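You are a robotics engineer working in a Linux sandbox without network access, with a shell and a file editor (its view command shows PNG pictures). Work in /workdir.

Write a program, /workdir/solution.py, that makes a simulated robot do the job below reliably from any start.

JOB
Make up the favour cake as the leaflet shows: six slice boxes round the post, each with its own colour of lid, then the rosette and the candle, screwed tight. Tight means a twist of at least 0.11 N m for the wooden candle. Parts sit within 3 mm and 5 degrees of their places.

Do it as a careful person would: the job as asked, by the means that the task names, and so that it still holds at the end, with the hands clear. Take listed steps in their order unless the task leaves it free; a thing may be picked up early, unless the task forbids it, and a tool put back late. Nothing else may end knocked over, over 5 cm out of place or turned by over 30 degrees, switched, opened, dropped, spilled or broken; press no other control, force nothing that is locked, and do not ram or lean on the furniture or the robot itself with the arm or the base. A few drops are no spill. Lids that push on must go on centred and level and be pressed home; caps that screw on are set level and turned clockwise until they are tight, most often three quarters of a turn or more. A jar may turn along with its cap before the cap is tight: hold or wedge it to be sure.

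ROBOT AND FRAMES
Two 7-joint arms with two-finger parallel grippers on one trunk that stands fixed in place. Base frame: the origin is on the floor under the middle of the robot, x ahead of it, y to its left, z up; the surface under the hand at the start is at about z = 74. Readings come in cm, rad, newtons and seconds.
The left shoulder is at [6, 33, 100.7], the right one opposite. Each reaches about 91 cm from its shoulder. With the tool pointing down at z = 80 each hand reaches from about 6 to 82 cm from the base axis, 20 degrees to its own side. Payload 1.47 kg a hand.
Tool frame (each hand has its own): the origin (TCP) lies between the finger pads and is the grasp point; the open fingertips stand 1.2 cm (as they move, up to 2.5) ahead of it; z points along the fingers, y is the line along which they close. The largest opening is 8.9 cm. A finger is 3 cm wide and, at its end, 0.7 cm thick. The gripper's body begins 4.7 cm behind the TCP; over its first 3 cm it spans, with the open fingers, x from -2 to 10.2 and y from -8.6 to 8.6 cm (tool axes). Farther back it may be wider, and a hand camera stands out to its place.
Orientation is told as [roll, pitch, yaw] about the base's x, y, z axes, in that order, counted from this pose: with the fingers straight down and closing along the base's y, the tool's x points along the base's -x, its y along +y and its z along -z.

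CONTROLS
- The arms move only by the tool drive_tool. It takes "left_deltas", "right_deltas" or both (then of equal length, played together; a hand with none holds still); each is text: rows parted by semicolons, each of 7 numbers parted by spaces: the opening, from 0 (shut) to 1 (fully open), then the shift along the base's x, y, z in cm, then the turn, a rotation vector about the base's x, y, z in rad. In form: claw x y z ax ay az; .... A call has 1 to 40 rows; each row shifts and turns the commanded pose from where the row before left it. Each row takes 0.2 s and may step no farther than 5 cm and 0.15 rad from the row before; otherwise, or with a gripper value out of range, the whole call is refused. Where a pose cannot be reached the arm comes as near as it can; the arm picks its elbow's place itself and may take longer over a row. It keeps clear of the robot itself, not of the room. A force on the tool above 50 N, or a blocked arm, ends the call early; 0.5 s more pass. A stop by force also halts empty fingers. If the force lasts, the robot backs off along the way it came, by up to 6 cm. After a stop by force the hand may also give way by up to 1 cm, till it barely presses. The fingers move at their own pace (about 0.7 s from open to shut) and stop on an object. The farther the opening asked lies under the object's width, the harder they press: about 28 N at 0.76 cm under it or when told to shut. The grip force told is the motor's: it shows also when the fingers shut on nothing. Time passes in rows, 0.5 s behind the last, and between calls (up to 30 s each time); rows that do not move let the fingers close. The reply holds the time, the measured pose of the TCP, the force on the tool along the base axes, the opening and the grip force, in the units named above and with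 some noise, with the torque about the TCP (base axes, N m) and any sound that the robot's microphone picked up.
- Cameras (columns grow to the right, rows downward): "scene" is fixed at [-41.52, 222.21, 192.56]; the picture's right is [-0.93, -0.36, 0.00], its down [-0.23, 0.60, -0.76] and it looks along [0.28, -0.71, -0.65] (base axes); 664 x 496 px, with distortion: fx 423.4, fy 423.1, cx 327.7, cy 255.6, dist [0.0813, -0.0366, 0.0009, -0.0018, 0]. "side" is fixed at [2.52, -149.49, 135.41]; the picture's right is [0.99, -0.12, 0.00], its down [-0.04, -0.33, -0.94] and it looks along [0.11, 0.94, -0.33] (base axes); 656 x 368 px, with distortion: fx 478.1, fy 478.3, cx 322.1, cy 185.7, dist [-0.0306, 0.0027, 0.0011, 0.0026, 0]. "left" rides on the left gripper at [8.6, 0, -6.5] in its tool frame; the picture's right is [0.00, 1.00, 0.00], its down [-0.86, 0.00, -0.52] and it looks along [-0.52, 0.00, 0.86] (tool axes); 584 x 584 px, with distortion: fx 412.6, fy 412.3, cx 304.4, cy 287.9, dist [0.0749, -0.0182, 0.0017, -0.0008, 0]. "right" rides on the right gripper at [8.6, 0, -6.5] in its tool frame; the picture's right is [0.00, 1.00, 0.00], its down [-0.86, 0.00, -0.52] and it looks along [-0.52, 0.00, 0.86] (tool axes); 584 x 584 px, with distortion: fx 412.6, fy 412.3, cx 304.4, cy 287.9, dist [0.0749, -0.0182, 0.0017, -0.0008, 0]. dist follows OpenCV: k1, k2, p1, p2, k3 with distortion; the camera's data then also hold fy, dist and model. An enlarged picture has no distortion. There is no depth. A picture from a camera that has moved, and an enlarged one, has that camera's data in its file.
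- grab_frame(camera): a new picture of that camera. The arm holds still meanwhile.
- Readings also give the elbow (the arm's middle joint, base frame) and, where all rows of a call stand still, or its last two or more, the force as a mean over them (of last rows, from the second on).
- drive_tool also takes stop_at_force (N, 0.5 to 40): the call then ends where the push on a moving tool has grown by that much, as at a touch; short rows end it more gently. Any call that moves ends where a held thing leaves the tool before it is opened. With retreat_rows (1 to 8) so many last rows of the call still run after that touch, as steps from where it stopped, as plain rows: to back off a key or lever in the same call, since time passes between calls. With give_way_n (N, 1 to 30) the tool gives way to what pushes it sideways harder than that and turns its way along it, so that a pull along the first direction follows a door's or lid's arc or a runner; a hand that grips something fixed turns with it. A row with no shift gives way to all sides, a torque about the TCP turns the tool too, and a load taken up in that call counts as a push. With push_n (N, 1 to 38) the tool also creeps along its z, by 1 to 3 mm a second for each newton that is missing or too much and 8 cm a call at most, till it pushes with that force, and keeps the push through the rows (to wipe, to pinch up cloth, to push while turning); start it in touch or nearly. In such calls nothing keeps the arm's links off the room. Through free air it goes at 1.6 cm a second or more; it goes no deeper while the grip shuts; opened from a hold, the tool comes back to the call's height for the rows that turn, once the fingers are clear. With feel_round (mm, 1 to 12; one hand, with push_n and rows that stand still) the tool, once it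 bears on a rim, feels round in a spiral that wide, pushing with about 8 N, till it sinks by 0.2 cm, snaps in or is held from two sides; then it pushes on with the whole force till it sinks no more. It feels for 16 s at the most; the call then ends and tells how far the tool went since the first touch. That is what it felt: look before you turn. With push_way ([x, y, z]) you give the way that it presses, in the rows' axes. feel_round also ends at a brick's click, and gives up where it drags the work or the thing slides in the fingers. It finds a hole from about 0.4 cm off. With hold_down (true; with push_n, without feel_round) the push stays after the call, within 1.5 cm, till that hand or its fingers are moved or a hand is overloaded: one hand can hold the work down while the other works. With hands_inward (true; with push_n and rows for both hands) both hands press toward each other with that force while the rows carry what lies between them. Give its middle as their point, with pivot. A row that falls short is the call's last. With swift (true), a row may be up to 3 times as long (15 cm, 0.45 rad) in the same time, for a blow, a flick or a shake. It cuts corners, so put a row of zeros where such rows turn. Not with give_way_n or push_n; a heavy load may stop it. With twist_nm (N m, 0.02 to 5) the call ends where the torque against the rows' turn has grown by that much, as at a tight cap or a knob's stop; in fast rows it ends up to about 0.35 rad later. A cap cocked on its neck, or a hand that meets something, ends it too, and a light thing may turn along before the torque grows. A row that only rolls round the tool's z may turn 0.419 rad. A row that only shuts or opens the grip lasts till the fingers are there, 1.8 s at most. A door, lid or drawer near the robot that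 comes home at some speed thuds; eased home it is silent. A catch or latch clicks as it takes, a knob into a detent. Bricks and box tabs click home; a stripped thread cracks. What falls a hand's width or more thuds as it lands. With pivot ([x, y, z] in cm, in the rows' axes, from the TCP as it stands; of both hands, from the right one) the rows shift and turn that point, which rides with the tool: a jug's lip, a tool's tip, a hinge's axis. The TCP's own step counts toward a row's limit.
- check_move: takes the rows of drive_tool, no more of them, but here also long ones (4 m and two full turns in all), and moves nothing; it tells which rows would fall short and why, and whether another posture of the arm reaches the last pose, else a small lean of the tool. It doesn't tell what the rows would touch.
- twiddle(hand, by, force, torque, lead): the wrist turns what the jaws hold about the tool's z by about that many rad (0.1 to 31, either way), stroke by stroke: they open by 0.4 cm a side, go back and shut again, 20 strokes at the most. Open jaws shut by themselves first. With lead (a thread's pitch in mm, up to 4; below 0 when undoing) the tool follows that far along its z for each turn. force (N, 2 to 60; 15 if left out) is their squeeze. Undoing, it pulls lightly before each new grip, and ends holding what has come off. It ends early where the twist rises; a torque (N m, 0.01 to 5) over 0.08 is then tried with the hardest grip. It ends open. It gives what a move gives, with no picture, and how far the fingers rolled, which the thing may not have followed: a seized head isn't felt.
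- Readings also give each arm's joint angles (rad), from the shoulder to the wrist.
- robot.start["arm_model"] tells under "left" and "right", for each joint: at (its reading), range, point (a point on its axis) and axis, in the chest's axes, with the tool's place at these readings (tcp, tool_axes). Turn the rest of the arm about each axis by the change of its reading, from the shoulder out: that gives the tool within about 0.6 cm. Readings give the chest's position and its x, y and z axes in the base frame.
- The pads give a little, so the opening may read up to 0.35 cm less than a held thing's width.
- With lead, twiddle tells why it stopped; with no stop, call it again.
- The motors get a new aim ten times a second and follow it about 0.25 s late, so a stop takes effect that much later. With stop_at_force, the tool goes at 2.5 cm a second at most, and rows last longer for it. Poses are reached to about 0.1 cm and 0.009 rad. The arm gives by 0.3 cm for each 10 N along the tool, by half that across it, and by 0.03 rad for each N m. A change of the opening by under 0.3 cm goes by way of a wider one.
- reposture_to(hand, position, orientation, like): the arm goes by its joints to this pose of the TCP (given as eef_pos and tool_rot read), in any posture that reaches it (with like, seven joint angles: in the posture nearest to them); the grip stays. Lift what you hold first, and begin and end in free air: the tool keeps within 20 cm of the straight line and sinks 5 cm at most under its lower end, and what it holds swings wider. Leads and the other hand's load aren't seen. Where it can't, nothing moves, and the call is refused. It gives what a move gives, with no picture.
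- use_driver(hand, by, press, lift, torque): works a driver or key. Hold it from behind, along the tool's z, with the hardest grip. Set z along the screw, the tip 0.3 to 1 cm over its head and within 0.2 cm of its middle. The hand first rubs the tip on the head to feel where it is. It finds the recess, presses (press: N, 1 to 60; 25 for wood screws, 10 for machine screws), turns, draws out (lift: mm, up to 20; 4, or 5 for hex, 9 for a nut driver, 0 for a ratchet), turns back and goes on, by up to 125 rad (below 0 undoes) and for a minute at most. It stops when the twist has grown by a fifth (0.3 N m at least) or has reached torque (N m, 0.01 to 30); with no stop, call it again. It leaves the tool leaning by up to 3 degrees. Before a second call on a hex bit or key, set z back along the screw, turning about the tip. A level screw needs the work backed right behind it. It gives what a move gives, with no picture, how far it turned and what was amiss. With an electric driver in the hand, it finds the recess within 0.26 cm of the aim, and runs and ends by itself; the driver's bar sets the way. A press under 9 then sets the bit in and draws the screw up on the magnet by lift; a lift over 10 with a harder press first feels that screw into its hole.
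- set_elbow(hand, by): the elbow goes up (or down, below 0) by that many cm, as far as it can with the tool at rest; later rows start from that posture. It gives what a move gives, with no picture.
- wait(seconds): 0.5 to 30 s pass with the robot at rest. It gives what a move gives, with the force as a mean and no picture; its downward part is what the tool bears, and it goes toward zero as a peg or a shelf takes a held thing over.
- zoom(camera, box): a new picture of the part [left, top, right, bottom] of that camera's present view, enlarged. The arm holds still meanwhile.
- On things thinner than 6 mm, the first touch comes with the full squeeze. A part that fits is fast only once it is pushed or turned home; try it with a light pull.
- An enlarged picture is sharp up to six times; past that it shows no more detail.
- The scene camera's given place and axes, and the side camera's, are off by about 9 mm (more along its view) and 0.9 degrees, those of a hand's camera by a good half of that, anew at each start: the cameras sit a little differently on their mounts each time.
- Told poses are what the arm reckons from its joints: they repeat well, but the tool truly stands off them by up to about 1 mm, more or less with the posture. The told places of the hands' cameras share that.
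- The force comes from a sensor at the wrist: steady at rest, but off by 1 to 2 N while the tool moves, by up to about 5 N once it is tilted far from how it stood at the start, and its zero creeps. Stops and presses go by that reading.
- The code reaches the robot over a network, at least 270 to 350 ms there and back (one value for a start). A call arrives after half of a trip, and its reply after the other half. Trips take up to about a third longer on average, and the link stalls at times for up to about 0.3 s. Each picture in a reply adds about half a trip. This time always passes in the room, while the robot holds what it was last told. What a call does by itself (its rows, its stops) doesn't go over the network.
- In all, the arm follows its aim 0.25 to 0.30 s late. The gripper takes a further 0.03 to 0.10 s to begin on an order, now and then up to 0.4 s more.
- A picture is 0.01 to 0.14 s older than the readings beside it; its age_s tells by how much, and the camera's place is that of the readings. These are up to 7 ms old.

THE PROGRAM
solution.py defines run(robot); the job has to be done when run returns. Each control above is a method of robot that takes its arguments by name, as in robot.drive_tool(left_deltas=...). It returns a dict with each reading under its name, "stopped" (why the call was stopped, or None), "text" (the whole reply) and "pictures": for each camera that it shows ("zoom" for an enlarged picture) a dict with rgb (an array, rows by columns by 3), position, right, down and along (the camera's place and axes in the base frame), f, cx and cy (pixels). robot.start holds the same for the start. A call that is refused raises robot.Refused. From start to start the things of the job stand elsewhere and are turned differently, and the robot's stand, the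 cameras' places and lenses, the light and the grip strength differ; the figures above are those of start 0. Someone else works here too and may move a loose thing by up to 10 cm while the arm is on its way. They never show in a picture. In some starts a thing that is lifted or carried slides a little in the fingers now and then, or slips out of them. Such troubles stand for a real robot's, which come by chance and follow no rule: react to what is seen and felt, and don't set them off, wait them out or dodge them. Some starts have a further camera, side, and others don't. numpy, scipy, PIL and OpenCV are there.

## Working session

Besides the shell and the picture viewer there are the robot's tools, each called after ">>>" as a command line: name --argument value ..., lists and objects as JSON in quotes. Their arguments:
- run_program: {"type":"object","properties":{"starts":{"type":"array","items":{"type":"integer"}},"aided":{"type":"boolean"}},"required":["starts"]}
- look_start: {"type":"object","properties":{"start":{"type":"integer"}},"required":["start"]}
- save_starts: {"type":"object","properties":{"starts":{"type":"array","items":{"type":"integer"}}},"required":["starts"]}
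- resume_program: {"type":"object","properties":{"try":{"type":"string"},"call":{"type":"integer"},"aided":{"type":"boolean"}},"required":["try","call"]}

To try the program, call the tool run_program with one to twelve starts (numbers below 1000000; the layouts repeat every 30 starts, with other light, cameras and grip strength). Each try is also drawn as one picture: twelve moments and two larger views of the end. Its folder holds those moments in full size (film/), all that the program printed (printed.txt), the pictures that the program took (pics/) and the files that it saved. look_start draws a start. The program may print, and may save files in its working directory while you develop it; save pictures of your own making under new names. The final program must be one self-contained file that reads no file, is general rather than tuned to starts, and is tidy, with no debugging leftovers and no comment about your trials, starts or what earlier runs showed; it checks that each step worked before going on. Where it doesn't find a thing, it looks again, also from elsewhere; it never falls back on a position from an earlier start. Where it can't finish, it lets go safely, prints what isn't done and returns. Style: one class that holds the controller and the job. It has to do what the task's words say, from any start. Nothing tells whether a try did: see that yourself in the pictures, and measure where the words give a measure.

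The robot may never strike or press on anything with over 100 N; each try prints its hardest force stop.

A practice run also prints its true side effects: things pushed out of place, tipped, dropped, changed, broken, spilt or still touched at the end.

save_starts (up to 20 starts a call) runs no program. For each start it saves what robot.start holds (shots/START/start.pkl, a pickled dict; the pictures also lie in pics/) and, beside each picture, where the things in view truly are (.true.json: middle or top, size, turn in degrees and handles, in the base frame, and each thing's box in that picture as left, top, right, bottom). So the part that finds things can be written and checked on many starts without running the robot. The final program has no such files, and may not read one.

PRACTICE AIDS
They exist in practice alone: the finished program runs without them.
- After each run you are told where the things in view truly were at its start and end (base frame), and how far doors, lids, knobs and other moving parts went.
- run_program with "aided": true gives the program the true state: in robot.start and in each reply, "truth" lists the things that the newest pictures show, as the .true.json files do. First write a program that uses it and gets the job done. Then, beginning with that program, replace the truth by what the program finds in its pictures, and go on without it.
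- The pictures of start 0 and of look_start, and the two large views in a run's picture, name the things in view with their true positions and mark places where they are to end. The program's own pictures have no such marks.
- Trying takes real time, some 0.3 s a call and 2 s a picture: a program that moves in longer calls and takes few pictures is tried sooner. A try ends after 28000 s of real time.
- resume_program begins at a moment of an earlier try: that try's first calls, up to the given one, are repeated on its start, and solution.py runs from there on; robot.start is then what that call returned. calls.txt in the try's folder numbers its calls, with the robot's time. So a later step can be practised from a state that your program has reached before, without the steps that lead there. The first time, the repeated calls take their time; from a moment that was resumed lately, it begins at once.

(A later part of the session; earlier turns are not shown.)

```bash
cd /workdir && cat dev/src/a_head.py dev/src/b_init.py
```

```text
"""Make up the favour cake: six slice boxes, their lids, the rosette and the candle.

Lengths are in cm and angles in rad. A pose is a 4x4 matrix in the base frame. A part's own frame
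lies in the middle of its underside, and a slice's x points from its tip to its back wall. Parts
are found and measured by laying their known shapes over the hand cameras' pictures.
"""
from contextlib import suppress
from functools import lru_cache
from itertools import product
from types import SimpleNamespace as Record

import cv2
import numpy as np
from numpy.linalg import inv, norm
from scipy.optimize import least_squares
from scipy.spatial.transform import Rotation

# The robot.
HANDS = ("left", "right")
SIDE = {"left": 1, "right": -1}
SHOULDER = {"left": np.array([6, 33, 100.7]), "right": np.array([6, -33, 100.7])}
TOOL_DOWN = np.diag([-1.0, 1.0, -1.0])
CAMERA_PLACE = np.array([8.6, 0, -6.5])
CAMERA_TILT = 0.543
FULL_OPENING = 8.9
FINGER = ((0, 0.7), (1, 0.7), (1.6, 1.3), (2.8, 1.3), (3.8, 2), (5, 2), (6, 3.2), (7.5, 4.2))

# The leaflet: the colours anticlockwise from above, and the pockets in the order they are filled.
COLOURS = ("pink", "cream", "brown")
POCKET_ORDER = (1, 2, 0, 3, 4, 5)
SEAT = {"box": (4.75, 0, 0.8), "lid": (0, 0, 3.4), "rosette": (0, 0, 5.7), "candle": (0, 0, 7.8)}
STOCK = {**dict.fromkeys(product(("box", "lid"), COLOURS), 2),
         ("rosette", None): 1, ("candle", None): 1}
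PLAY = np.array([0.06, 0.06, 0, 0, 0, 0.015])
SLICE_MIDDLE = 0.787
SCREWED_DOWN = 7.1
THREAD_PITCH_MM = 1.25
TIGHT_NM = 0.11

# The width that the fingers hold of each part, and the opening with which they come to it.
HELD_WIDTH = {"box": 0.55, "lid": 1.7, "rosette": 2.35, "candle": 2.0}
OPEN_WIDTH = {"box": 2.2, "lid": 3.6, "rosette": 4.2, "candle": 4.0}

# The places, told from its seat, at which a part is looked at on its way in; and the last push (N).
WAY_IN = {"box": ((2.5, 0, 2.6), (0.35, 0, 1.4)), "lid": ((0.5, 0, 2.8), (0, 0, 1.7)),
          "rosette": ((0, 0, 4.4), (0, 0, 2.9)), "candle": ((0, 0, 2.4), (0, 0, 0.8))}
HOVER = 9.0
TRIES = 12

# The places that the left hand's camera surveys, and where it rests; the right hand mirrors them.
SURVEY = ((36, 44), (57, 52), (76, 42), (76, 14), (57, 18), (36, 14))
SURVEY_RANGE = 38.0
REST = (44, 54, 100)

# The middle of the part of the table that both hands reach with ease.
COMMON_GROUND = np.array([50, 0, 74])

# The views of the board that true up a camera: the swing from straight on, and the range.
BOARD_VIEWS = ((0, 36), (1.5, 23), (0, 21), (-1.5, 23), (0.8, 28), (-0.8, 28))

# The scores from which a fit counts, and from which no better one need be sought.
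GOOD_FIT, SURE_FIT = 0.56, 0.68

# Colours of the surfaces, lit from above; "own" stands for a slice's colour.
PALETTE = {
    "cloth": (91, 116, 140), "white": (215, 215, 215), "grey": (100, 100, 98),
    "pink": (215, 155, 173), "cream": (225, 216, 182), "brown": (115, 85, 72),
    "gold": (205, 173, 86), "bore": (90, 65, 25), "ochre": (200, 150, 48), "red": (175, 38, 44),
    "wax": (98, 155, 208), "steel": (150, 150, 155), "black": (30, 30, 30), "own": (190, 155, 140)}
SURFACE = {name: index for index, name in enumerate(PALETTE)}
RGB = np.array(list(PALETTE.values()), np.float32)

# The map of the table: the corner, the size of a cell, the number of cells, and its far side.
MAP_CORNER, MAP_CELL, MAP_SHAPE = np.array([0.0, -90.0]), 1.0, (120, 180)
FAR_SIDE = 65


def turn(vector):
    return Rotation.from_rotvec(vector).as_matrix()


def frame(place=(0, 0, 0), yaw=0.0, rotation=None):
    pose = np.eye(4)
    pose[:3, 3] = place
    pose[:3, :3] = turn([0, 0, yaw]) if rotation is None else rotation
    return pose


def pose_of(twist):
    return frame(twist[:3], rotation=turn(twist[3:]))


def twist_of(pose):
    return np.r_[pose[:3, 3], Rotation.from_matrix(pose[:3, :3]).as_rotvec()]


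def apply(pose, points):
    return np.asarray(points) @ pose[:3, :3].T + pose[:3, 3]


def raised(pose, height):
    return frame((0, 0, height)) @ pose


def drawn_back(pose, way):
    return pose @ frame((0, 0, -way))


def heading(pose):
    return np.arctan2(pose[1, 0], pose[0, 0])


def tilt(pose):
    return np.arccos(np.clip(pose[2, 2], -1, 1))


def wrap(angle):
    return (angle + np.pi) % (2 * np.pi) - np.pi


def unit(vectors):
    return vectors / (norm(vectors, axis=-1, keepdims=True) + 1e-12)


def pointing(yaw, lean):
    """The tool's axes when it leans in the plane of its camera and is then turned by yaw."""
    return turn([0, 0, yaw]) @ turn([0, lean, 0]) @ TOOL_DOWN


def fingertip(width):
    """How far the fingertips stand ahead of the TCP at an opening."""
    return np.sqrt(5.5 ** 2 - (width / 2 - 0.89) ** 2) - 3.0


def square(size):
    return np.ones((size, size), np.uint8)


def tone(rgb):
    """Two colour ratios, which shading leaves alone, and a small measure of brightness."""
    logs = np.log(rgb + 4)
    return np.stack([logs[..., 0] - logs[..., 1], logs[..., 2] - logs[..., 1],
                     logs.sum(-1) / 12], -1)


def outline(angles, offsets=0.0, centre=0.0, lobes=1.0):
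    """A polygon given by its sides, with the way in which its corners move as it is grown."""
    normals = np.c_[np.cos(angles), np.sin(angles)]
    offsets = offsets + centre * normals[:, 0]
    meet = inv(np.stack([normals, np.roll(normals, -1, 0)], 1))
    corners = np.einsum("nij,nj->ni", meet, np.c_[offsets, np.roll(offsets, -1)])
    return Record(normals=normals, offsets=offsets, corners=corners,
                  growth=meet.sum(2) * np.reshape(lobes, (-1, 1)))


def around(count):
    return np.arange(count) * 2 * np.pi / count


SLICE = outline(np.radians([0, 120, 180, 240]), np.array([3.4, 2.22, 3.4, 2.22]))
HEXAGON, ROUND, KNOB = outline(around(6)), outline(around(20)), outline(around(14), centre=1.0)
LOBED = outline(around(48), lobes=np.tile([1, 0.984, 0.945, 0.984], 12))

# Each part as outlines swept through rings of (growth, height, surface up to the next ring).
SHAPES = {
    "box": [(SLICE, [(0, 0.07, "own"), (0, 3.39, "own"), (-0.31, 3.39, "white"),
                     (-0.31, 4.2, "white"), (-0.41, 4.39, "white"), (-0.57, 4.39, "grey"),
                     (-0.55, 0.3, "grey")])],
    "lid": [(SLICE, [(-0.25, 1.2, "own"), (-0.25, 0.04, "own"), (0, 0.04, "own"),
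                     (0, 1.49, "own")]),
            (KNOB, [(0.58, 1.5, "red"), (0.82, 1.85, "red"), (0.84, 2.78, "red"),
                    (0.6, 3.17, "red")])],
    "rosette": [(LOBED, [(2.7, 0, "gold"), (2.7, 0.3, "gold")]),
                (ROUND, [(1.19, 0.3, "ochre"), (1.19, 1.4, "gold"), (0.45, 1.4, "bore"),
                         (0.45, 0.35, "bore")])],
    "candle": [(ROUND, [(0.99, 0, "wax"), (0.99, 4.47, "wax"), (0.88, 4.6, "wax")]),
               (ROUND, [(0.19, 4.6, "ochre"), (0.445, 5.25, "ochre"), (0.33, 5.9, "ochre"),
                        (0.06, 6.6, "ochre")])],
    "board": [(HEXAGON, [(8.95, 0.05, "gold"), (8.95, 1.75, "gold"), (8.45, 1.75, "gold"),
                         (8.24, 1.42, "gold"), (8.24, 0.82, "white")]),
              (HEXAGON, [(1.26, 0.82, "white"), (1.26, 5.35, "white"), (1.04, 5.7, "white")]),
              (ROUND, [(0.38, 5.7, "steel"), (0.37, 8.1, "steel")])]}

# The room that each part takes up, as prisms of (outline, inner growth, outer growth, height).
BULK = {
    "box": [(SLICE, -0.54, 0, 4.4), (SLICE, -9, 0, 0.4)],
    "lid": [(SLICE, -9, 0, 1.5), (KNOB, -9, 0.85, 3.2)],
    "rosette": [(ROUND, -9, 2.7, 0.3), (ROUND, -9, 1.2, 1.4)],
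    "candle": [(ROUND, -9, 1.0, 4.6), (ROUND, -9, 0.45, 6.6)],
    "board": [(HEXAGON, 8.24, 8.95, 1.75), (HEXAGON, -9, 8.95, 0.8), (HEXAGON, -9, 1.25, 5.7),
              (ROUND, -9, 0.4, 8.1)]}

# The turns at which a part is looked for, and its point that stands out from the cloth.
TURNS = {"box": around(24), "lid": around(24), "rosette": [0], "candle": [0],
         "board": around(36)[:6]}
MARK = {"box": (SLICE_MIDDLE, 0, 2.5), "lid": (SLICE_MIDDLE, 0, 1.2), "rosette": (0, 0, 0.3),
        "candle": (0, 0, 5.4), "board": (0, 0, 1)}

# How high a part's frame lies when it is on its side; and the heights at which a dropped one may
# have landed on something.
ON_ITS_SIDE = {"box": 3.4, "candle": 1.0}
LEDGES = (1.5, 4.0, 6.5)


def mesh_of(sweeps):
    """Faces and edges of solids, each given as rings of corners and the surface of each band."""
    quads, normals, surfaces, ends, sides = [], [], [], [], []
    for rings, bands in sweeps:
        caps = [np.broadcast_to(ring.mean(0), ring.shape) for ring in (rings[0], rings[-1])]
        grid = np.array([caps[0], *rings, caps[1]])
        ahead = np.roll(grid, -1, 1)
        index = sum(map(len, quads)) + np.arange(grid[1:, :, 0].size).reshape(len(grid) - 1, -1)
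        quads.append(np.stack([grid[:-1], ahead[:-1], ahead[1:], grid[1:]], 2).reshape(-1, 4, 3))
        normals.append(unit(np.cross(ahead[1:] - grid[:-1], grid[1:] - ahead[:-1])).reshape(-1, 3))
        surfaces.append(np.repeat([SURFACE[band] for band in bands[:1] + bands], grid.shape[1]))
        ends += [np.stack([grid[1:-1], ahead[1:-1]], 2), np.stack([grid[1:-2], grid[2:-1]], 2)]
        sides += [np.stack([index[:-1], index[1:]], 2),
                  np.stack([index[1:-1], np.roll(index[1:-1], 1, 1)], 2)]
    quads, normals, surfaces = (np.concatenate(rows) for rows in (quads, normals, surfaces))
    ends = np.concatenate([end.reshape(-1, 2, 3) for end in ends])
    sides = np.concatenate([side.reshape(-1, 2) for side in sides])
    sharp = ((normals[sides].prod(1).sum(1) < 0.75)
             | (surfaces[sides[:, 0]] != surfaces[sides[:, 1]]))
    corners = quads.reshape(-1, 3)
    centre = (corners.min(0) + corners.max(0)) / 2
    along = [start + np.linspace(0, 1, int(norm(end - start) / 0.6) + 2)[:, None] * (end - start)
             for start, end in ends]
    along = np.concatenate(along)
    points = along[np.unique(np.round(along / 0.6), axis=0, return_index=True)[1]]
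    return Record(quads=quads, normals=normals, surfaces=surfaces, ends=ends, sides=sides,
                  sharp=sharp, centre=centre, radius=norm(corners - centre, axis=1).max(),
                  corners=np.unique(corners, axis=0), points=points)


@lru_cache(None)
def part_mesh(kind):
    return mesh_of([([np.c_[shape.corners + size * shape.growth, np.full(len(shape.corners), z)]
                      for size, z, _ in rings], [surface for _, _, surface in rings])
                    for shape, rings in SHAPES[kind]])


@lru_cache(None)
def finger_mesh(width):
    """The two fingers in the tool's frame, a little oversize, to tell what they hide."""
    sweeps = []
    for side in (1, -1):
        rings = [side * np.array([[1.7, -0.1, 0], [1.7, thick + 0.2, 0], [-1.7, thick + 0.2, 0],
                                  [-1.7, -0.1, 0]])
                 + [0, side * width / 2, fingertip(width) + 0.15 - back]
                 for back, thick in FINGER[::-1]]
        sweeps.append((rings, ["black"] * len(rings)))
    return mesh_of(sweeps)


@lru_cache(None)
def hand_points(width):
    """Points on the fingers, the gripper's body, the wrist and the camera, in the tool's frame."""
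    fingers = [(x, side * (width / 2 + y), fingertip(width) - back) for back, thick in FINGER
               for x in (-1.55, -0.8, 0, 0.8, 1.55) for y in (0, thick) for side in (1, -1)]
    body = [(x, y, z) for z, half in ((-4.7, 2.8), (-9, 3.5), (-15, 4.5), (-22, 5.5))
            for x in (-half, 0, half) for y in (-5.5, -2.5, 0, 2.5, 5.5)]
    camera = [(x, y, z) for x, z in ((7.3, -7), (9.8, -5.6), (11.2, -8), (9, -9.5), (6, -10.5))
              for y in (-1.4, 1.4)]
    return np.array(fingers + body + camera)


@lru_cache(None)
def grasps(kind):
    """The ways to hold a part, as poses of the tool in its frame, the plainest first.

    A box is held by a wall, a lid by its knob and the rosette by its hub. The candle may be held
    across as well, as it has to be when it lies.
    """
    found, leans = [], [10, 20, 30, 40, 48] + [60, 75, 90] * (kind == "candle")
    for lean in np.radians([0, *leans, *-np.array(leans)]):
        slant, ramp = abs(np.sin(lean)), np.clip(2.8 * lean, -1, 1)
        if kind == "box":
            aside, deeper = -1.2 * np.sin(lean), 0
            sites = [((SLICE_MIDDLE + 2.345 * np.cos(wall), 2.345 * np.sin(wall), 2 + 0.9 * slant),
                      wall + side * np.pi / 2, 0.5 * bool(wall))
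                     for wall in around(3) for side in (1, -1)]
        elif kind == "candle":
            aside, deeper = 0.75 * ramp, 0.6 * slant ** 2
            sites = [((0, 0, 1.8 + 1.55 * slant), yaw, 0) for yaw in around(24)]
        else:
            aside, deeper, (x, z) = -0.9 * ramp, 0, (1, 1.75) if kind == "lid" else (0, 0.5)
            sites = [((x, 0, z + (1.55 - abs(aside)) * slant), yaw, 0) for yaw in around(24)]
        for place, yaw, cost in sites:
            rotation = pointing(yaw, lean)
            tip = rotation @ [aside, 0, fingertip(HELD_WIDTH[kind]) - deeper]
            found.append(Record(pose=frame(place - tip, rotation=rotation), lean=abs(lean),
                                cost=cost + 10 * abs(lean)))
    return sorted(found, key=lambda grasp: grasp.cost)


def new_step(kind, pocket=None):
    colour = None if pocket is None else COLOURS[pocket % 3]
    name = f"the {colour} {kind} of slice {pocket + 1}" if colour else f"the {kind}"
    return Record(kind=kind, colour=colour, pocket=pocket, name=name, part=None, tries=0)


def new_part(kind, pose, colour=None):
    return Record(kind=kind, colour=colour, pose=pose, mesh=part_mesh(kind), seat=None)


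def shifted(parts, motion):
    """Copies of the parts, moved together."""
    return [Record(**{**vars(part), "pose": motion @ part.pose}) for part in parts]


def ways_to_lie(kind, table, dropped):
    """Models of a part upright on the table and, if it may have been dropped, lying anyhow."""
    ways = [(np.eye(4), TURNS[kind])]
    if dropped and kind in ON_ITS_SIDE:
        ways.append((pose_of([0, 0, ON_ITS_SIDE[kind], 0, np.pi / 2, 0]), around(24)))
    return [([new_part(kind, raised(pose, table + height))], turns)
            for height in (0, *LEDGES * dropped) for pose, turns in ways]


def middle(part):
    return apply(part.pose, part.mesh.centre)


def distance(part, points):
    """How far each point is from a part; below zero inside it."""
    local = apply(inv(part.pose), points)
    gaps = []
    for shape, inner, outer, height in BULK[part.kind]:
        size = (local[:, :2] @ shape.normals.T - shape.offsets).max(1)
        gaps.append(np.max([inner - size, size - outer, local[:, 2] - height, -local[:, 2]], 0))
    return np.min(gaps, 0)


class CakeMaker:
    """The controller of both arms, and the job."""

    def __init__(self, robot):
        self.robot = robot
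        self.state = robot.start
        self.random = np.random.default_rng(0)
        self.opening = {hand: FULL_OPENING for hand in HANDS}
        self.camera_error = {hand: np.eye(4) for hand in HANDS}
        self.colour_gain = {}
        self.table = 74.0
        self.heights = np.zeros(MAP_SHAPE)
        self.free = np.zeros(MAP_SHAPE, bool)
        self.cake = []
        self.loose = []
        self.held = None
        self.grasp = None
        self.hand = HANDS[0]
        self.steps = [new_step(kind, pocket) for kind in ("box", "lid") for pocket in POCKET_ORDER]
        self.steps += [new_step("rosette"), new_step("candle")]
        self.failed = []
        self.tight = False
```

```bash
cd /workdir && cat dev/src/c_vision.py
```

```text
    # ---------------------------------------------------------------- pictures

    def look(self):
        """Take a picture with the working hand's camera, free of distortion and colour cast."""
        hand = self.hand
        picture = self.robot.grab_frame(camera=hand)["pictures"][hand]
        focal, centre = 1.05 * picture["f"], np.array([picture["cx"], picture["cy"]])
        lens, ideal = (np.array([[fx, 0, centre[0]], [0, fy, centre[1]], [0, 0, 1]]) for fx, fy in
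                       ((picture["f"], picture.get("fy", picture["f"])), (focal, focal)))
        rgb = cv2.undistort(picture["rgb"], lens, np.array(picture.get("dist", np.zeros(5))),
                            None, ideal).astype(np.float32)
        glare = rgb.max(2) > 249
        cloth = rgb[(rgb[..., 2] > 1.25 * rgb[..., 0]) & (rgb[..., 2] > rgb[..., 1])
                    & (rgb[..., 1] > 60)]
        if len(cloth) > 0.3 * glare.size or hand not in self.colour_gain:
            cast = np.median(tone(cloth), 0) - tone(RGB[0]) if len(cloth) else np.zeros(3)
            self.colour_gain[hand] = np.exp(-np.array([cast[0], 0, cast[1]], np.float32))
        axes = np.array([picture["right"], picture["down"], picture["along"]]).T
        told = frame(picture["position"], rotation=Rotation.from_matrix(axes).as_matrix())
        fingers = Record(kind="fingers", colour=None, pose=self.tool(),
                         mesh=finger_mesh(round(self.width(), 1)))
        return Record(hand=hand, told=told, focal=focal, centre=centre, fingers=fingers,
                      rgb=cv2.GaussianBlur(rgb * self.colour_gain[hand], (0, 0), 0.6),
                      glare=glare, size=np.array(glare.shape[::-1]), likeness=None)

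    def camera(self, view):
        return view.told @ self.camera_error[view.hand]

    def project(self, view, points):
        local = apply(inv(self.camera(view)), points)
        depth = np.maximum(local[..., 2:], 0.1)
        return view.centre + view.focal * local[..., :2] / depth, depth[..., 0]

    def rays(self, view, pixels):
        flat = (pixels - view.centre) / view.focal
        return np.c_[flat, np.ones(len(flat))] @ self.camera(view)[:3, :3].T

    def spot_at(self, view, pixel, height):
        """The point seen at a pixel if it lies at this height."""
        eye, ray = self.camera(view)[:3, 3], self.rays(view, np.array([pixel]))[0]
        return eye + ray * (height - eye[2]) / min(ray[2], -0.05)

    @staticmethod
    def within(view, pixels, margin=3):
        return ((pixels >= margin) & (pixels < view.size - 1 - margin)).all(-1)

    def cast(self, view, pixels, parts):
        """What these parts would show at each pixel: depth, surface, colour and which part."""
        eye, rays = self.camera(view)[:3, 3], self.rays(view, pixels)
        depth, owner = np.full(len(rays), np.inf), np.full(len(rays), -1)
        surface, upward = np.zeros(len(rays), int), np.ones(len(rays))
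        directions = unit(rays)
        for number, part in enumerate(parts):
            mesh, toward = part.mesh, middle(part) - eye
            near = np.flatnonzero(toward @ toward - (directions @ toward) ** 2 < mesh.radius ** 2)
            quads = mesh.quads - apply(inv(part.pose), eye)
            levels = (quads[:, 0] * mesh.normals).sum(1)
            front = np.flatnonzero(levels < 0)
            if not len(near) or not len(front):
                continue
            local = rays[near] @ part.pose[:3, :3]
            walls = np.cross(quads[front], np.roll(quads[front], -1, 1))
            inside = np.all([local @ walls[:, side].T <= 1e-9 for side in range(4)], 0)
            reach = levels[front] / np.minimum(local @ mesh.normals[front].T, -1e-9)
            reach = np.where(inside, reach, np.inf)
            nearer = reach.min(1) < depth[near]
            hit, face = near[nearer], front[reach.argmin(1)[nearer]]
            depth[hit], owner[hit] = reach.min(1)[nearer], number
            surface[hit] = np.where(mesh.surfaces[face] == SURFACE["own"],
                                    SURFACE[part.colour or "own"], mesh.surfaces[face])
            upward[hit] = mesh.normals[face] @ part.pose[2, :3]
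        colour = RGB[surface] * (0.65 + 0.35 * upward[:, None])
        return Record(depth=depth, owner=owner, surface=surface, colour=colour)

    @staticmethod
    def likeness(view):
        """How well each pixel of the picture, at half size, suits each surface (0 to 1)."""
        if view.likeness is None:
            rgb = cv2.blur(view.rgb, (2, 2))[::2, ::2]
            seen, known = tone(rgb)[..., :2], tone(RGB)[:, :2]
            strength = norm(known, axis=1)
            leeway = 0.045 + 0.15 * strength + 2.5 / (rgb.mean(2)[..., None] + 10)
            leeway[..., [SURFACE["cloth"], SURFACE["wax"]]] -= 0.02
            leeway[..., SURFACE["grey"]] += 0.05
            along, vivid = seen @ unit(known).T, strength > 0.6
            nearest = np.clip(along, np.minimum(0.85 * strength, 0.25 + 0.2 * strength),
                              np.where(vivid, 1.6, 1.15) * strength)
            miss = (seen ** 2).sum(2, keepdims=True) - 2 * along * nearest + nearest ** 2
            like = np.exp(-0.5 * miss / leeway ** 2)
            pale = (RGB.max(1) >= 140) & ~vivid
            like[..., pale] *= np.clip(rgb.max(2)[..., None] / 20 - 1.6, 0, 1)
            like[view.glare[::2, ::2, None] & (RGB[:, 0] > 200) & (like < 0.7)] = 0.7
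            like[..., SURFACE["own"]] = like[..., [SURFACE[name] for name in COLOURS]].max(-1)
            view.likeness = like.astype(np.float32)
        return view.likeness

    def stencil(self, view, group, cells=30):
        """A grid of pixels over a group of parts and a rim round it, with what each would show."""
        corners = np.concatenate([apply(part.pose, part.mesh.corners) for part in group])
        pixels = self.project(view, corners)[0]
        step = np.sqrt(np.ptp(pixels, axis=0).prod()) / cells
        grid = np.stack(np.meshgrid(*(np.arange(low - 2 * step, high + 2.5 * step, step) for
                                      low, high in zip(pixels.min(0), pixels.max(0)))), -1)
        shown = self.cast(view, grid.reshape(-1, 2), group)
        covered = (shown.owner >= 0).reshape(grid.shape[:2]).astype(np.uint8)
        keep = cv2.dilate(covered, square(5)).ravel() > 0
        return grid.reshape(-1, 2)[keep], shown.surface[keep], shown.depth[keep]

    @staticmethod
    def shares(surfaces):
        """Weights that let the small surfaces of a part count beside its large ones."""
        weights = np.bincount(surfaces)[surfaces] ** -0.5
        return weights / weights.sum()

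    def appraise(self, view, group, others):
        """What share of a group is in sight, and how well the colours there suit it."""
        pixels, surfaces, depth = self.stencil(view, group)
        rest = self.cast(view, pixels, others + [view.fingers])
        body = np.isfinite(depth)
        seen = body & self.within(view, pixels) & (rest.depth > depth)
        if seen.sum() < 10:
            return 0.0, 0.0
        x, y = (pixels[seen] / 2).astype(int).T
        suits = self.likeness(view)[y, x, surfaces[seen]]
        return seen.sum() / body.sum(), float(suits @ self.shares(surfaces[seen]))

    def colour_of(self, view, part, others):
        """A slice's colour by the hue of its coloured faces; None if too little of them shows."""
        if part.kind not in ("box", "lid"):
            return None
        pixels, surfaces, depth = self.stencil(view, [new_part(part.kind, part.pose)], 50)
        own = ((surfaces == SURFACE["own"]) & self.within(view, pixels)
               & (self.cast(view, pixels, others + [view.fingers]).depth > depth))
        x, y = pixels[own].astype(int).T
        tints = tone(view.rgb[y, x])[:, :2]
        tints = tints[tints @ unit(np.array([1.0, -0.8])) > 0.03]
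        if len(tints) < 20:
            return None
        return max(COLOURS, key=lambda name: unit(tone(RGB[SURFACE[name]])[:2]) @ tints.mean(0))

    # ---------------------------------------------------------------- measuring

    def edges(self, view, group, others, count):
        """Points on a group's visible edges, each with the change of colour expected across it."""
        eye, ends = self.camera(view)[:3, 3], []
        for part in group:
            mesh = part.mesh
            toward = apply(inv(part.pose), eye) - mesh.quads[:, 0]
            facing = ((toward * mesh.normals).sum(1) > 0)[mesh.sides].sum(1)
            ends.append(apply(part.pose, mesh.ends[(facing == 1) | (facing == 2) & mesh.sharp]))
        ends = np.concatenate(ends)
        runs = np.diff(self.project(view, ends)[0], axis=1)[:, 0]
        lengths = norm(runs, axis=1)
        totals = np.cumsum(lengths)
        marks = np.arange(1, totals[-1], np.clip(totals[-1] / count, 2.5, 12))
        which = np.searchsorted(totals, marks)
        share = ((totals[which] - marks) / lengths[which])[:, None]
        points = ends[which, 0] * share + ends[which, 1] * (1 - share)
        pixels, depth = self.project(view, points)
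        across = unit(runs[which]) @ [[0, 1], [-1, 0]]
        scene = group + others + [view.fingers]
        keep = self.within(view, pixels, 6)
        keep[keep] = self.cast(view, pixels[keep], scene).depth > depth[keep] - 0.1
        points, pixels, depth, across = points[keep], pixels[keep], depth[keep], across[keep]
        left, right = (self.cast(view, pixels + side * across, scene) for side in (-1.6, 1.6))
        change = tone(right.colour) - tone(left.colour)
        inward = np.where(right.depth < left.depth, 1, -1)
        surface = np.where(inward > 0, right.surface, left.surface)
        broad = self.cast(view, pixels + 5 * inward[:, None] * across, scene).surface == surface
        behind = np.maximum(left.depth, right.depth)
        keep = (norm(change, axis=1) > 0.07) & (np.maximum(left.owner, right.owner) < len(scene) - 1)
        found = dict(points=points, pixels=pixels, depth=depth, across=across, change=change,
                     trust=np.clip(norm(change, axis=1) / 0.3, 0, 1), inward=inward * broad,
                     surface=surface, crevice=broad & (behind > depth + 0.6) & (behind < np.inf))
        return Record(**{name: values[keep] for name, values in found.items()})

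    def crossings(self, view, edges, reach):
        """The edges in the picture beside each expected one: their offsets and how well they suit."""
        steps = np.arange(-reach - 3, reach + 4)
        lines = edges.pixels[:, None] + steps[:, None] * edges.across[:, None]
        along = edges.across[:, None] @ np.array([[0, 1.2], [-1.2, 0]])
        rgb = np.mean([cv2.remap(view.rgb, (lines + side * along).astype(np.float32), None,
                                 cv2.INTER_LINEAR, borderMode=cv2.BORDER_REPLICATE)
                       for side in (-1, 0, 1)], 0)
        slope = norm(rgb[:, 4:-2] - rgb[:, 2:-4], axis=2)
        slope = np.pad(slope, ((0, 0), (1, 1)), constant_values=np.inf)
        before, peak, after = slope[:, :-2], slope[:, 1:-1], slope[:, 2:]
        tones = tone(rgb)
        change = tones[:, 5:-1] - tones[:, 1:-5]
        expected = edges.change[:, None]
        agrees = np.clip(2 * (unit(change) * unit(expected)).sum(2) - 0.4, 0, 1)
        darkens = edges.crevice[:, None] & (edges.inward[:, None] * change[..., 2] > 0.04)
        inside = lines[:, 3:-3] + 3 * (edges.inward[:, None] * edges.across)[:, None]
        x, y = np.moveaxis(np.clip(inside, 0, view.size - 1).astype(int) // 2, -1, 0)
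        own = np.where(edges.inward[:, None], self.likeness(view)[y, x, edges.surface[:, None]], 1)
        suits = (np.maximum(agrees, 0.9 * darkens) * np.clip(0.3 + 2 * own, 0, 1)
                 * np.clip(norm(change, axis=2) / (0.3 * norm(expected, axis=2) + 0.03), 0, 1)
                 * ((peak > before) & (peak >= after))
                 * np.clip(peak / (2 + 0.06 * rgb[:, 3:-3].mean(2)), 0, 1))
        with np.errstate(invalid="ignore", divide="ignore"):
            offsets = steps[3:-3] + np.nan_to_num((after - before) / (4 * peak - 2 * after - 2 * before))
        best = np.argsort(-suits, 1)[:, :2 + reach // 5]
        return np.take_along_axis(offsets, best, 1), np.take_along_axis(suits, best, 1)

    def best_shift(self, effect, offsets, suits, reach):
        """Search among the likely motions for the one that puts most edges on their crossings."""
        trials = np.r_[np.zeros((1, 6)), 1.2 * self.random.standard_normal((1500, 6))]
        rows, steps = np.arange(len(effect)), np.arange(-reach - 1, reach + 2)
        for blur in np.geomspace(max(reach / 5, 1.6), 1.2, 5):
            table = (suits[:, None] * np.exp(-0.5 * ((steps[:, None] - offsets[:, None]) / blur) ** 2))
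            table = table.max(2) * (np.abs(steps) <= reach)
            columns = np.clip(np.rint(trials @ effect.T).astype(int) + reach + 1, 0, len(steps) - 1)
            scores = 80 * table[rows, columns].mean(1) - 0.5 * (trials ** 2).sum(1)
            best = trials[np.argsort(-scores)[:40]]
            stiffness = 2 * np.eye(6) + 6 * effect.T @ effect / len(effect) / blur ** 2
            jitter = self.random.standard_normal((1200, 6)) @ np.linalg.cholesky(inv(stiffness)).T
            trials = np.r_[best, np.tile(best, (30, 1)) + jitter]
        return best[0]

    def fit(self, view, group, others, axes, doubt):
        """Move a rigid group of parts till its edges lie on those in the picture.

        doubt tells how far it may be off along and about the given axes. The result holds the
        motion, the share of edges found, the share in sight and how well the colours suit.
        """
        camera, doubt = self.camera(view), np.array(doubt, float)
        amount, support = np.zeros(6), 0.0
        for stage in range(3):
            motion = axes @ pose_of(amount * doubt) @ inv(axes)
            edges = self.edges(view, shifted(group, motion), others, 300 + 100 * len(group))
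            if len(edges.points) < 12:
                return Record(motion=motion, support=0.0, seen=0.0, suits=0.0, score=0.0)
            sideways = np.c_[edges.across, -((edges.pixels - view.centre) * edges.across).sum(1)
                             / view.focal] @ camera[:3, :3].T * (view.focal / edges.depth[:, None])
            lever = edges.points - (motion @ axes)[:3, 3]
            effect = np.c_[sideways @ axes[:3, :3], np.cross(lever, sideways) @ axes[:3, :3]] * doubt
            reach = int(np.clip(2.5 * np.percentile(norm(effect, axis=1), 80), 5, 45)) if stage == 0 else 5
            offsets, suits = self.crossings(view, edges, reach)
            suits *= edges.trust[:, None] / edges.trust.mean()
            step = self.best_shift(effect, offsets, suits, reach) if stage == 0 else np.zeros(6)
            for blur in (2.0, 1.5, 1.2, 1.2):
                weights = suits * np.exp(-0.5 * ((offsets - (effect @ step)[:, None]) / blur) ** 2)
                target = offsets[np.arange(len(offsets)), weights.argmax(1)]
                weights = weights.max(1)
                pull = effect.T * weights * 40 / len(weights)
                step = np.linalg.solve(pull @ effect + np.eye(6), pull @ target - amount)
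            amount, support = amount + step, float(weights.mean())
        motion = axes @ pose_of(amount * doubt) @ inv(axes)
        seen, suits = self.appraise(view, shifted(group, motion), others)
        return Record(motion=motion, support=support, seen=seen, suits=suits,
                      score=np.sqrt(support * suits))

    def refit(self, view, part, others, axes, doubts):
        """Fit a part with growing doubt; a fit from farther afield has to be clearly better."""
        best = None
        for doubt in doubts:
            fit = self.fit(view, [part], others, axes, doubt)
            if best is None or fit.support > best.support + 0.08:
                best = fit
            if best.support > 0.8:
                break
        return best

    def fit_resting(self, view, group, others, shift, swing):
        """Fit parts that rest on something and may have been shifted and turned there."""
        return self.fit(view, group, others, frame(middle(group[0])),
                        (shift, shift, 0.03, 0.003, 0.003, swing))

    def lies_flat(self, part):
        """Whether a part rests on the table alone, upright or on its side."""
        lowest = apply(part.pose, part.mesh.corners)[:, 2].min()
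        return abs(lowest - self.table) < 0.2 and abs(np.sin(2 * tilt(part.pose))) < 0.06

    def fit_askew(self, view, part, others, shift):
        """Fit a part that may lean any way, from a few first guesses."""
        centre, fits = frame(middle(part), rotation=self.camera(view)[:3, :3]), []
        for tip in [(0, 0), *0.3 * HEXAGON.normals]:
            guess = centre @ pose_of([0, 0, 0, *tip, 0]) @ inv(centre)
            for doubt in np.array([shift, shift, 2.5 * shift, 0.12, 0.12, 0.12]) * [[1], [0.4]]:
                fit = self.fit(view, shifted([part], guess), others, guess @ centre, doubt)
                guess = fit.motion = fit.motion @ guess
                if fit.support < 0.3:
                    break
            fits.append(fit)
        return max(fits, key=lambda fit: fit.score)

    def fit_loose(self, view, part, others, shift, swing):
        """Fit a loose part; a slice is then tried with each of its corners as the blunt one."""
        first = best = (self.fit_resting(view, [part], others, shift, swing)
                        if self.lies_flat(part) else self.fit_askew(view, part, others, shift))
        if part.kind in ("box", "lid") and first.score > 0.4:
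            centre = first.motion @ part.pose @ frame((SLICE_MIDDLE, 0, 0))
            for angle in around(3)[1:]:
                twin = centre @ frame(yaw=angle) @ inv(centre) @ first.motion
                fit = self.fit_resting(view, shifted([part], twin), others, 0.08, 0.02)
                fit.motion = fit.motion @ twin
                best = fit if fit.support > best.support else best
        return best

    # ---------------------------------------------------------------- finding

    def known(self, *without):
        """The parts whose places are known."""
        parts = self.cake + self.loose + ([self.held] if self.held else [])
        return [part for part in parts if not any(part is other for other in without)]

    def expected(self, view, parts):
        """The surface that each pixel of the picture, at half size, would show of these parts."""
        x, y = np.meshgrid(*(np.linspace(2, size - 3, size // 6) for size in view.size))
        surfaces = self.cast(view, np.c_[x.ravel(), y.ravel()], parts).surface.reshape(x.shape)
        return cv2.resize(surfaces.astype(np.uint8), self.likeness(view).shape[1::-1],
                          interpolation=cv2.INTER_NEAREST)

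    def covered(self, view, parts):
        """Which pixels of the picture, at half size, show these parts or lie next to them."""
        return cv2.dilate(self.expected(view, parts), square(7)) != SURFACE["cloth"]

    def unexplained(self, view, parts, on_top):
        """The likeness of a picture with the known parts toned down, and the blobs left in it.

        With on_top, the places where a known part does not look as it should are blobs as well.
        """
        like, covered = self.likeness(view), self.covered(view, parts)
        fingers = self.covered(view, [view.fingers])
        blobs = (like[..., SURFACE["cloth"]] < 0.08) & (like[..., SURFACE["wax"]] < 0.3)
        blobs = cv2.morphologyEx(blobs.astype(np.uint8), cv2.MORPH_CLOSE, square(3))
        explained = np.take_along_axis(like, self.expected(view, parts)[..., None], 2)
        gain = like - explained
        gain[..., SURFACE["cloth"]] = 2 * explained[..., 0] - 1
        blobs[covered] = on_top & (cv2.dilate(explained, square(3)) < 0.15)[covered]
        blobs[fingers] = 0
        like = np.where(covered[..., None], 0.45 + 0.55 * on_top * gain, like)
        like[fingers] = 0.45
        return np.pad(like, ((1, 1), (1, 1), (0, 0)), constant_values=0.45), blobs

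    def match_at(self, view, seed, like, group, turns, wide):
        """The best way to lay a group of parts on the picture near a pixel: score and motion."""
        lead = group[0]
        mark = apply(lead.pose, MARK[lead.kind])
        spot = self.spot_at(view, seed, mark[2])
        span = lead.mesh.radius * (1.0 if wide else 0.15 if lead.kind == "candle" else 0.45)
        span *= view.focal / self.project(view, spot)[1]
        shifts = np.array(list(product(np.linspace(-span, span, 23 if wide else 11), repeat=2)))
        best, last = (0.0, None), np.array(like.shape[1::-1]) - 1
        for yaw in turns:
            laid = shifted(group, frame(spot, yaw) @ frame(-mark))
            pixels, surfaces, _ = self.stencil(view, laid, 18)
            x, y = np.clip((pixels + shifts[:, None]) / 2 + 1, 0, last).astype(int).T
            scores = self.shares(surfaces) @ like[y, x, surfaces[:, None]]
            if scores.max() > best[0]:
                place = self.spot_at(view, seed + shifts[scores.argmax()], mark[2])
                best = (scores.max(), frame(place, yaw) @ frame(-mark))
        return best

    def discover(self, view, models, others, dropped=False, least_seen=0.6):
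        """Yield (group, fit) for whatever in the picture is one of the models and is not known."""
        others = list(others)
        like, blobs = self.unexplained(view, others, dropped)
        thickest = 1.15 * max(group[0].mesh.radius for group, _ in models)
        for _ in range(40):
            depth = cv2.distanceTransform(blobs, cv2.DIST_L2, 5)
            y, x = np.unravel_index(depth.argmax(), depth.shape)
            seed = np.array([2.0 * x, 2.0 * y])
            scale = view.focal / 2 / self.project(view, self.spot_at(view, seed, self.table))[1]
            if depth[y, x] < max(1.5, 0.02 * thickest * scale):
                return
            found = []
            for group, turns in models if depth[y, x] < thickest * scale else []:
                score, motion = self.match_at(view, seed, like, group, turns, dropped)
                if score > 0.55 and self.could_lie(shifted(group, motion)[0], others, 2.5):
                    found.append(self.confirm(view, shifted(group, motion), others))
            cv2.circle(blobs, (int(x), int(y)), int(1.3 * depth[y, x] + 0.8 * scale), 0, -1)
            group, fit = max(found, key=lambda pair: pair[1].score, default=(None, None))
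            if fit and fit.score > GOOD_FIT and fit.seen > least_seen:
                others += group
                blobs[self.covered(view, group)] = 0
                yield group, fit

    def confirm(self, view, group, others):
        """Measure a group that has been roughly matched, and tell the colour of a new slice."""
        lead = group[0]
        lead.colour = lead.colour or self.colour_of(view, lead, others)
        if lead.kind == "board":
            fit = self.fit_resting(view, group, others, 0.7, 0.07)
        else:
            fit = self.fit_loose(view, lead, others, 0.35, 0.12)
        group = shifted(group, fit.motion)
        lead = group[0]
        lead.colour = self.colour_of(view, lead, others)
        fit.score -= 0.05 * (tilt(lead.pose) > 0.1 or not self.lies_flat(lead))
        fit.score *= self.could_lie(lead, others, 1.0)
        return group, fit

    def could_lie(self, part, others, gap):
        """Whether a part is no double of a known one, and lies flat or within a gap of one."""
        points = apply(part.pose, part.mesh.points)
        return (all(other.kind != part.kind or norm(middle(other) - middle(part)) > 2.5
                    for other in others)
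                and (self.lies_flat(part)
                     or any(distance(other, points).min() < gap for other in others)))
```

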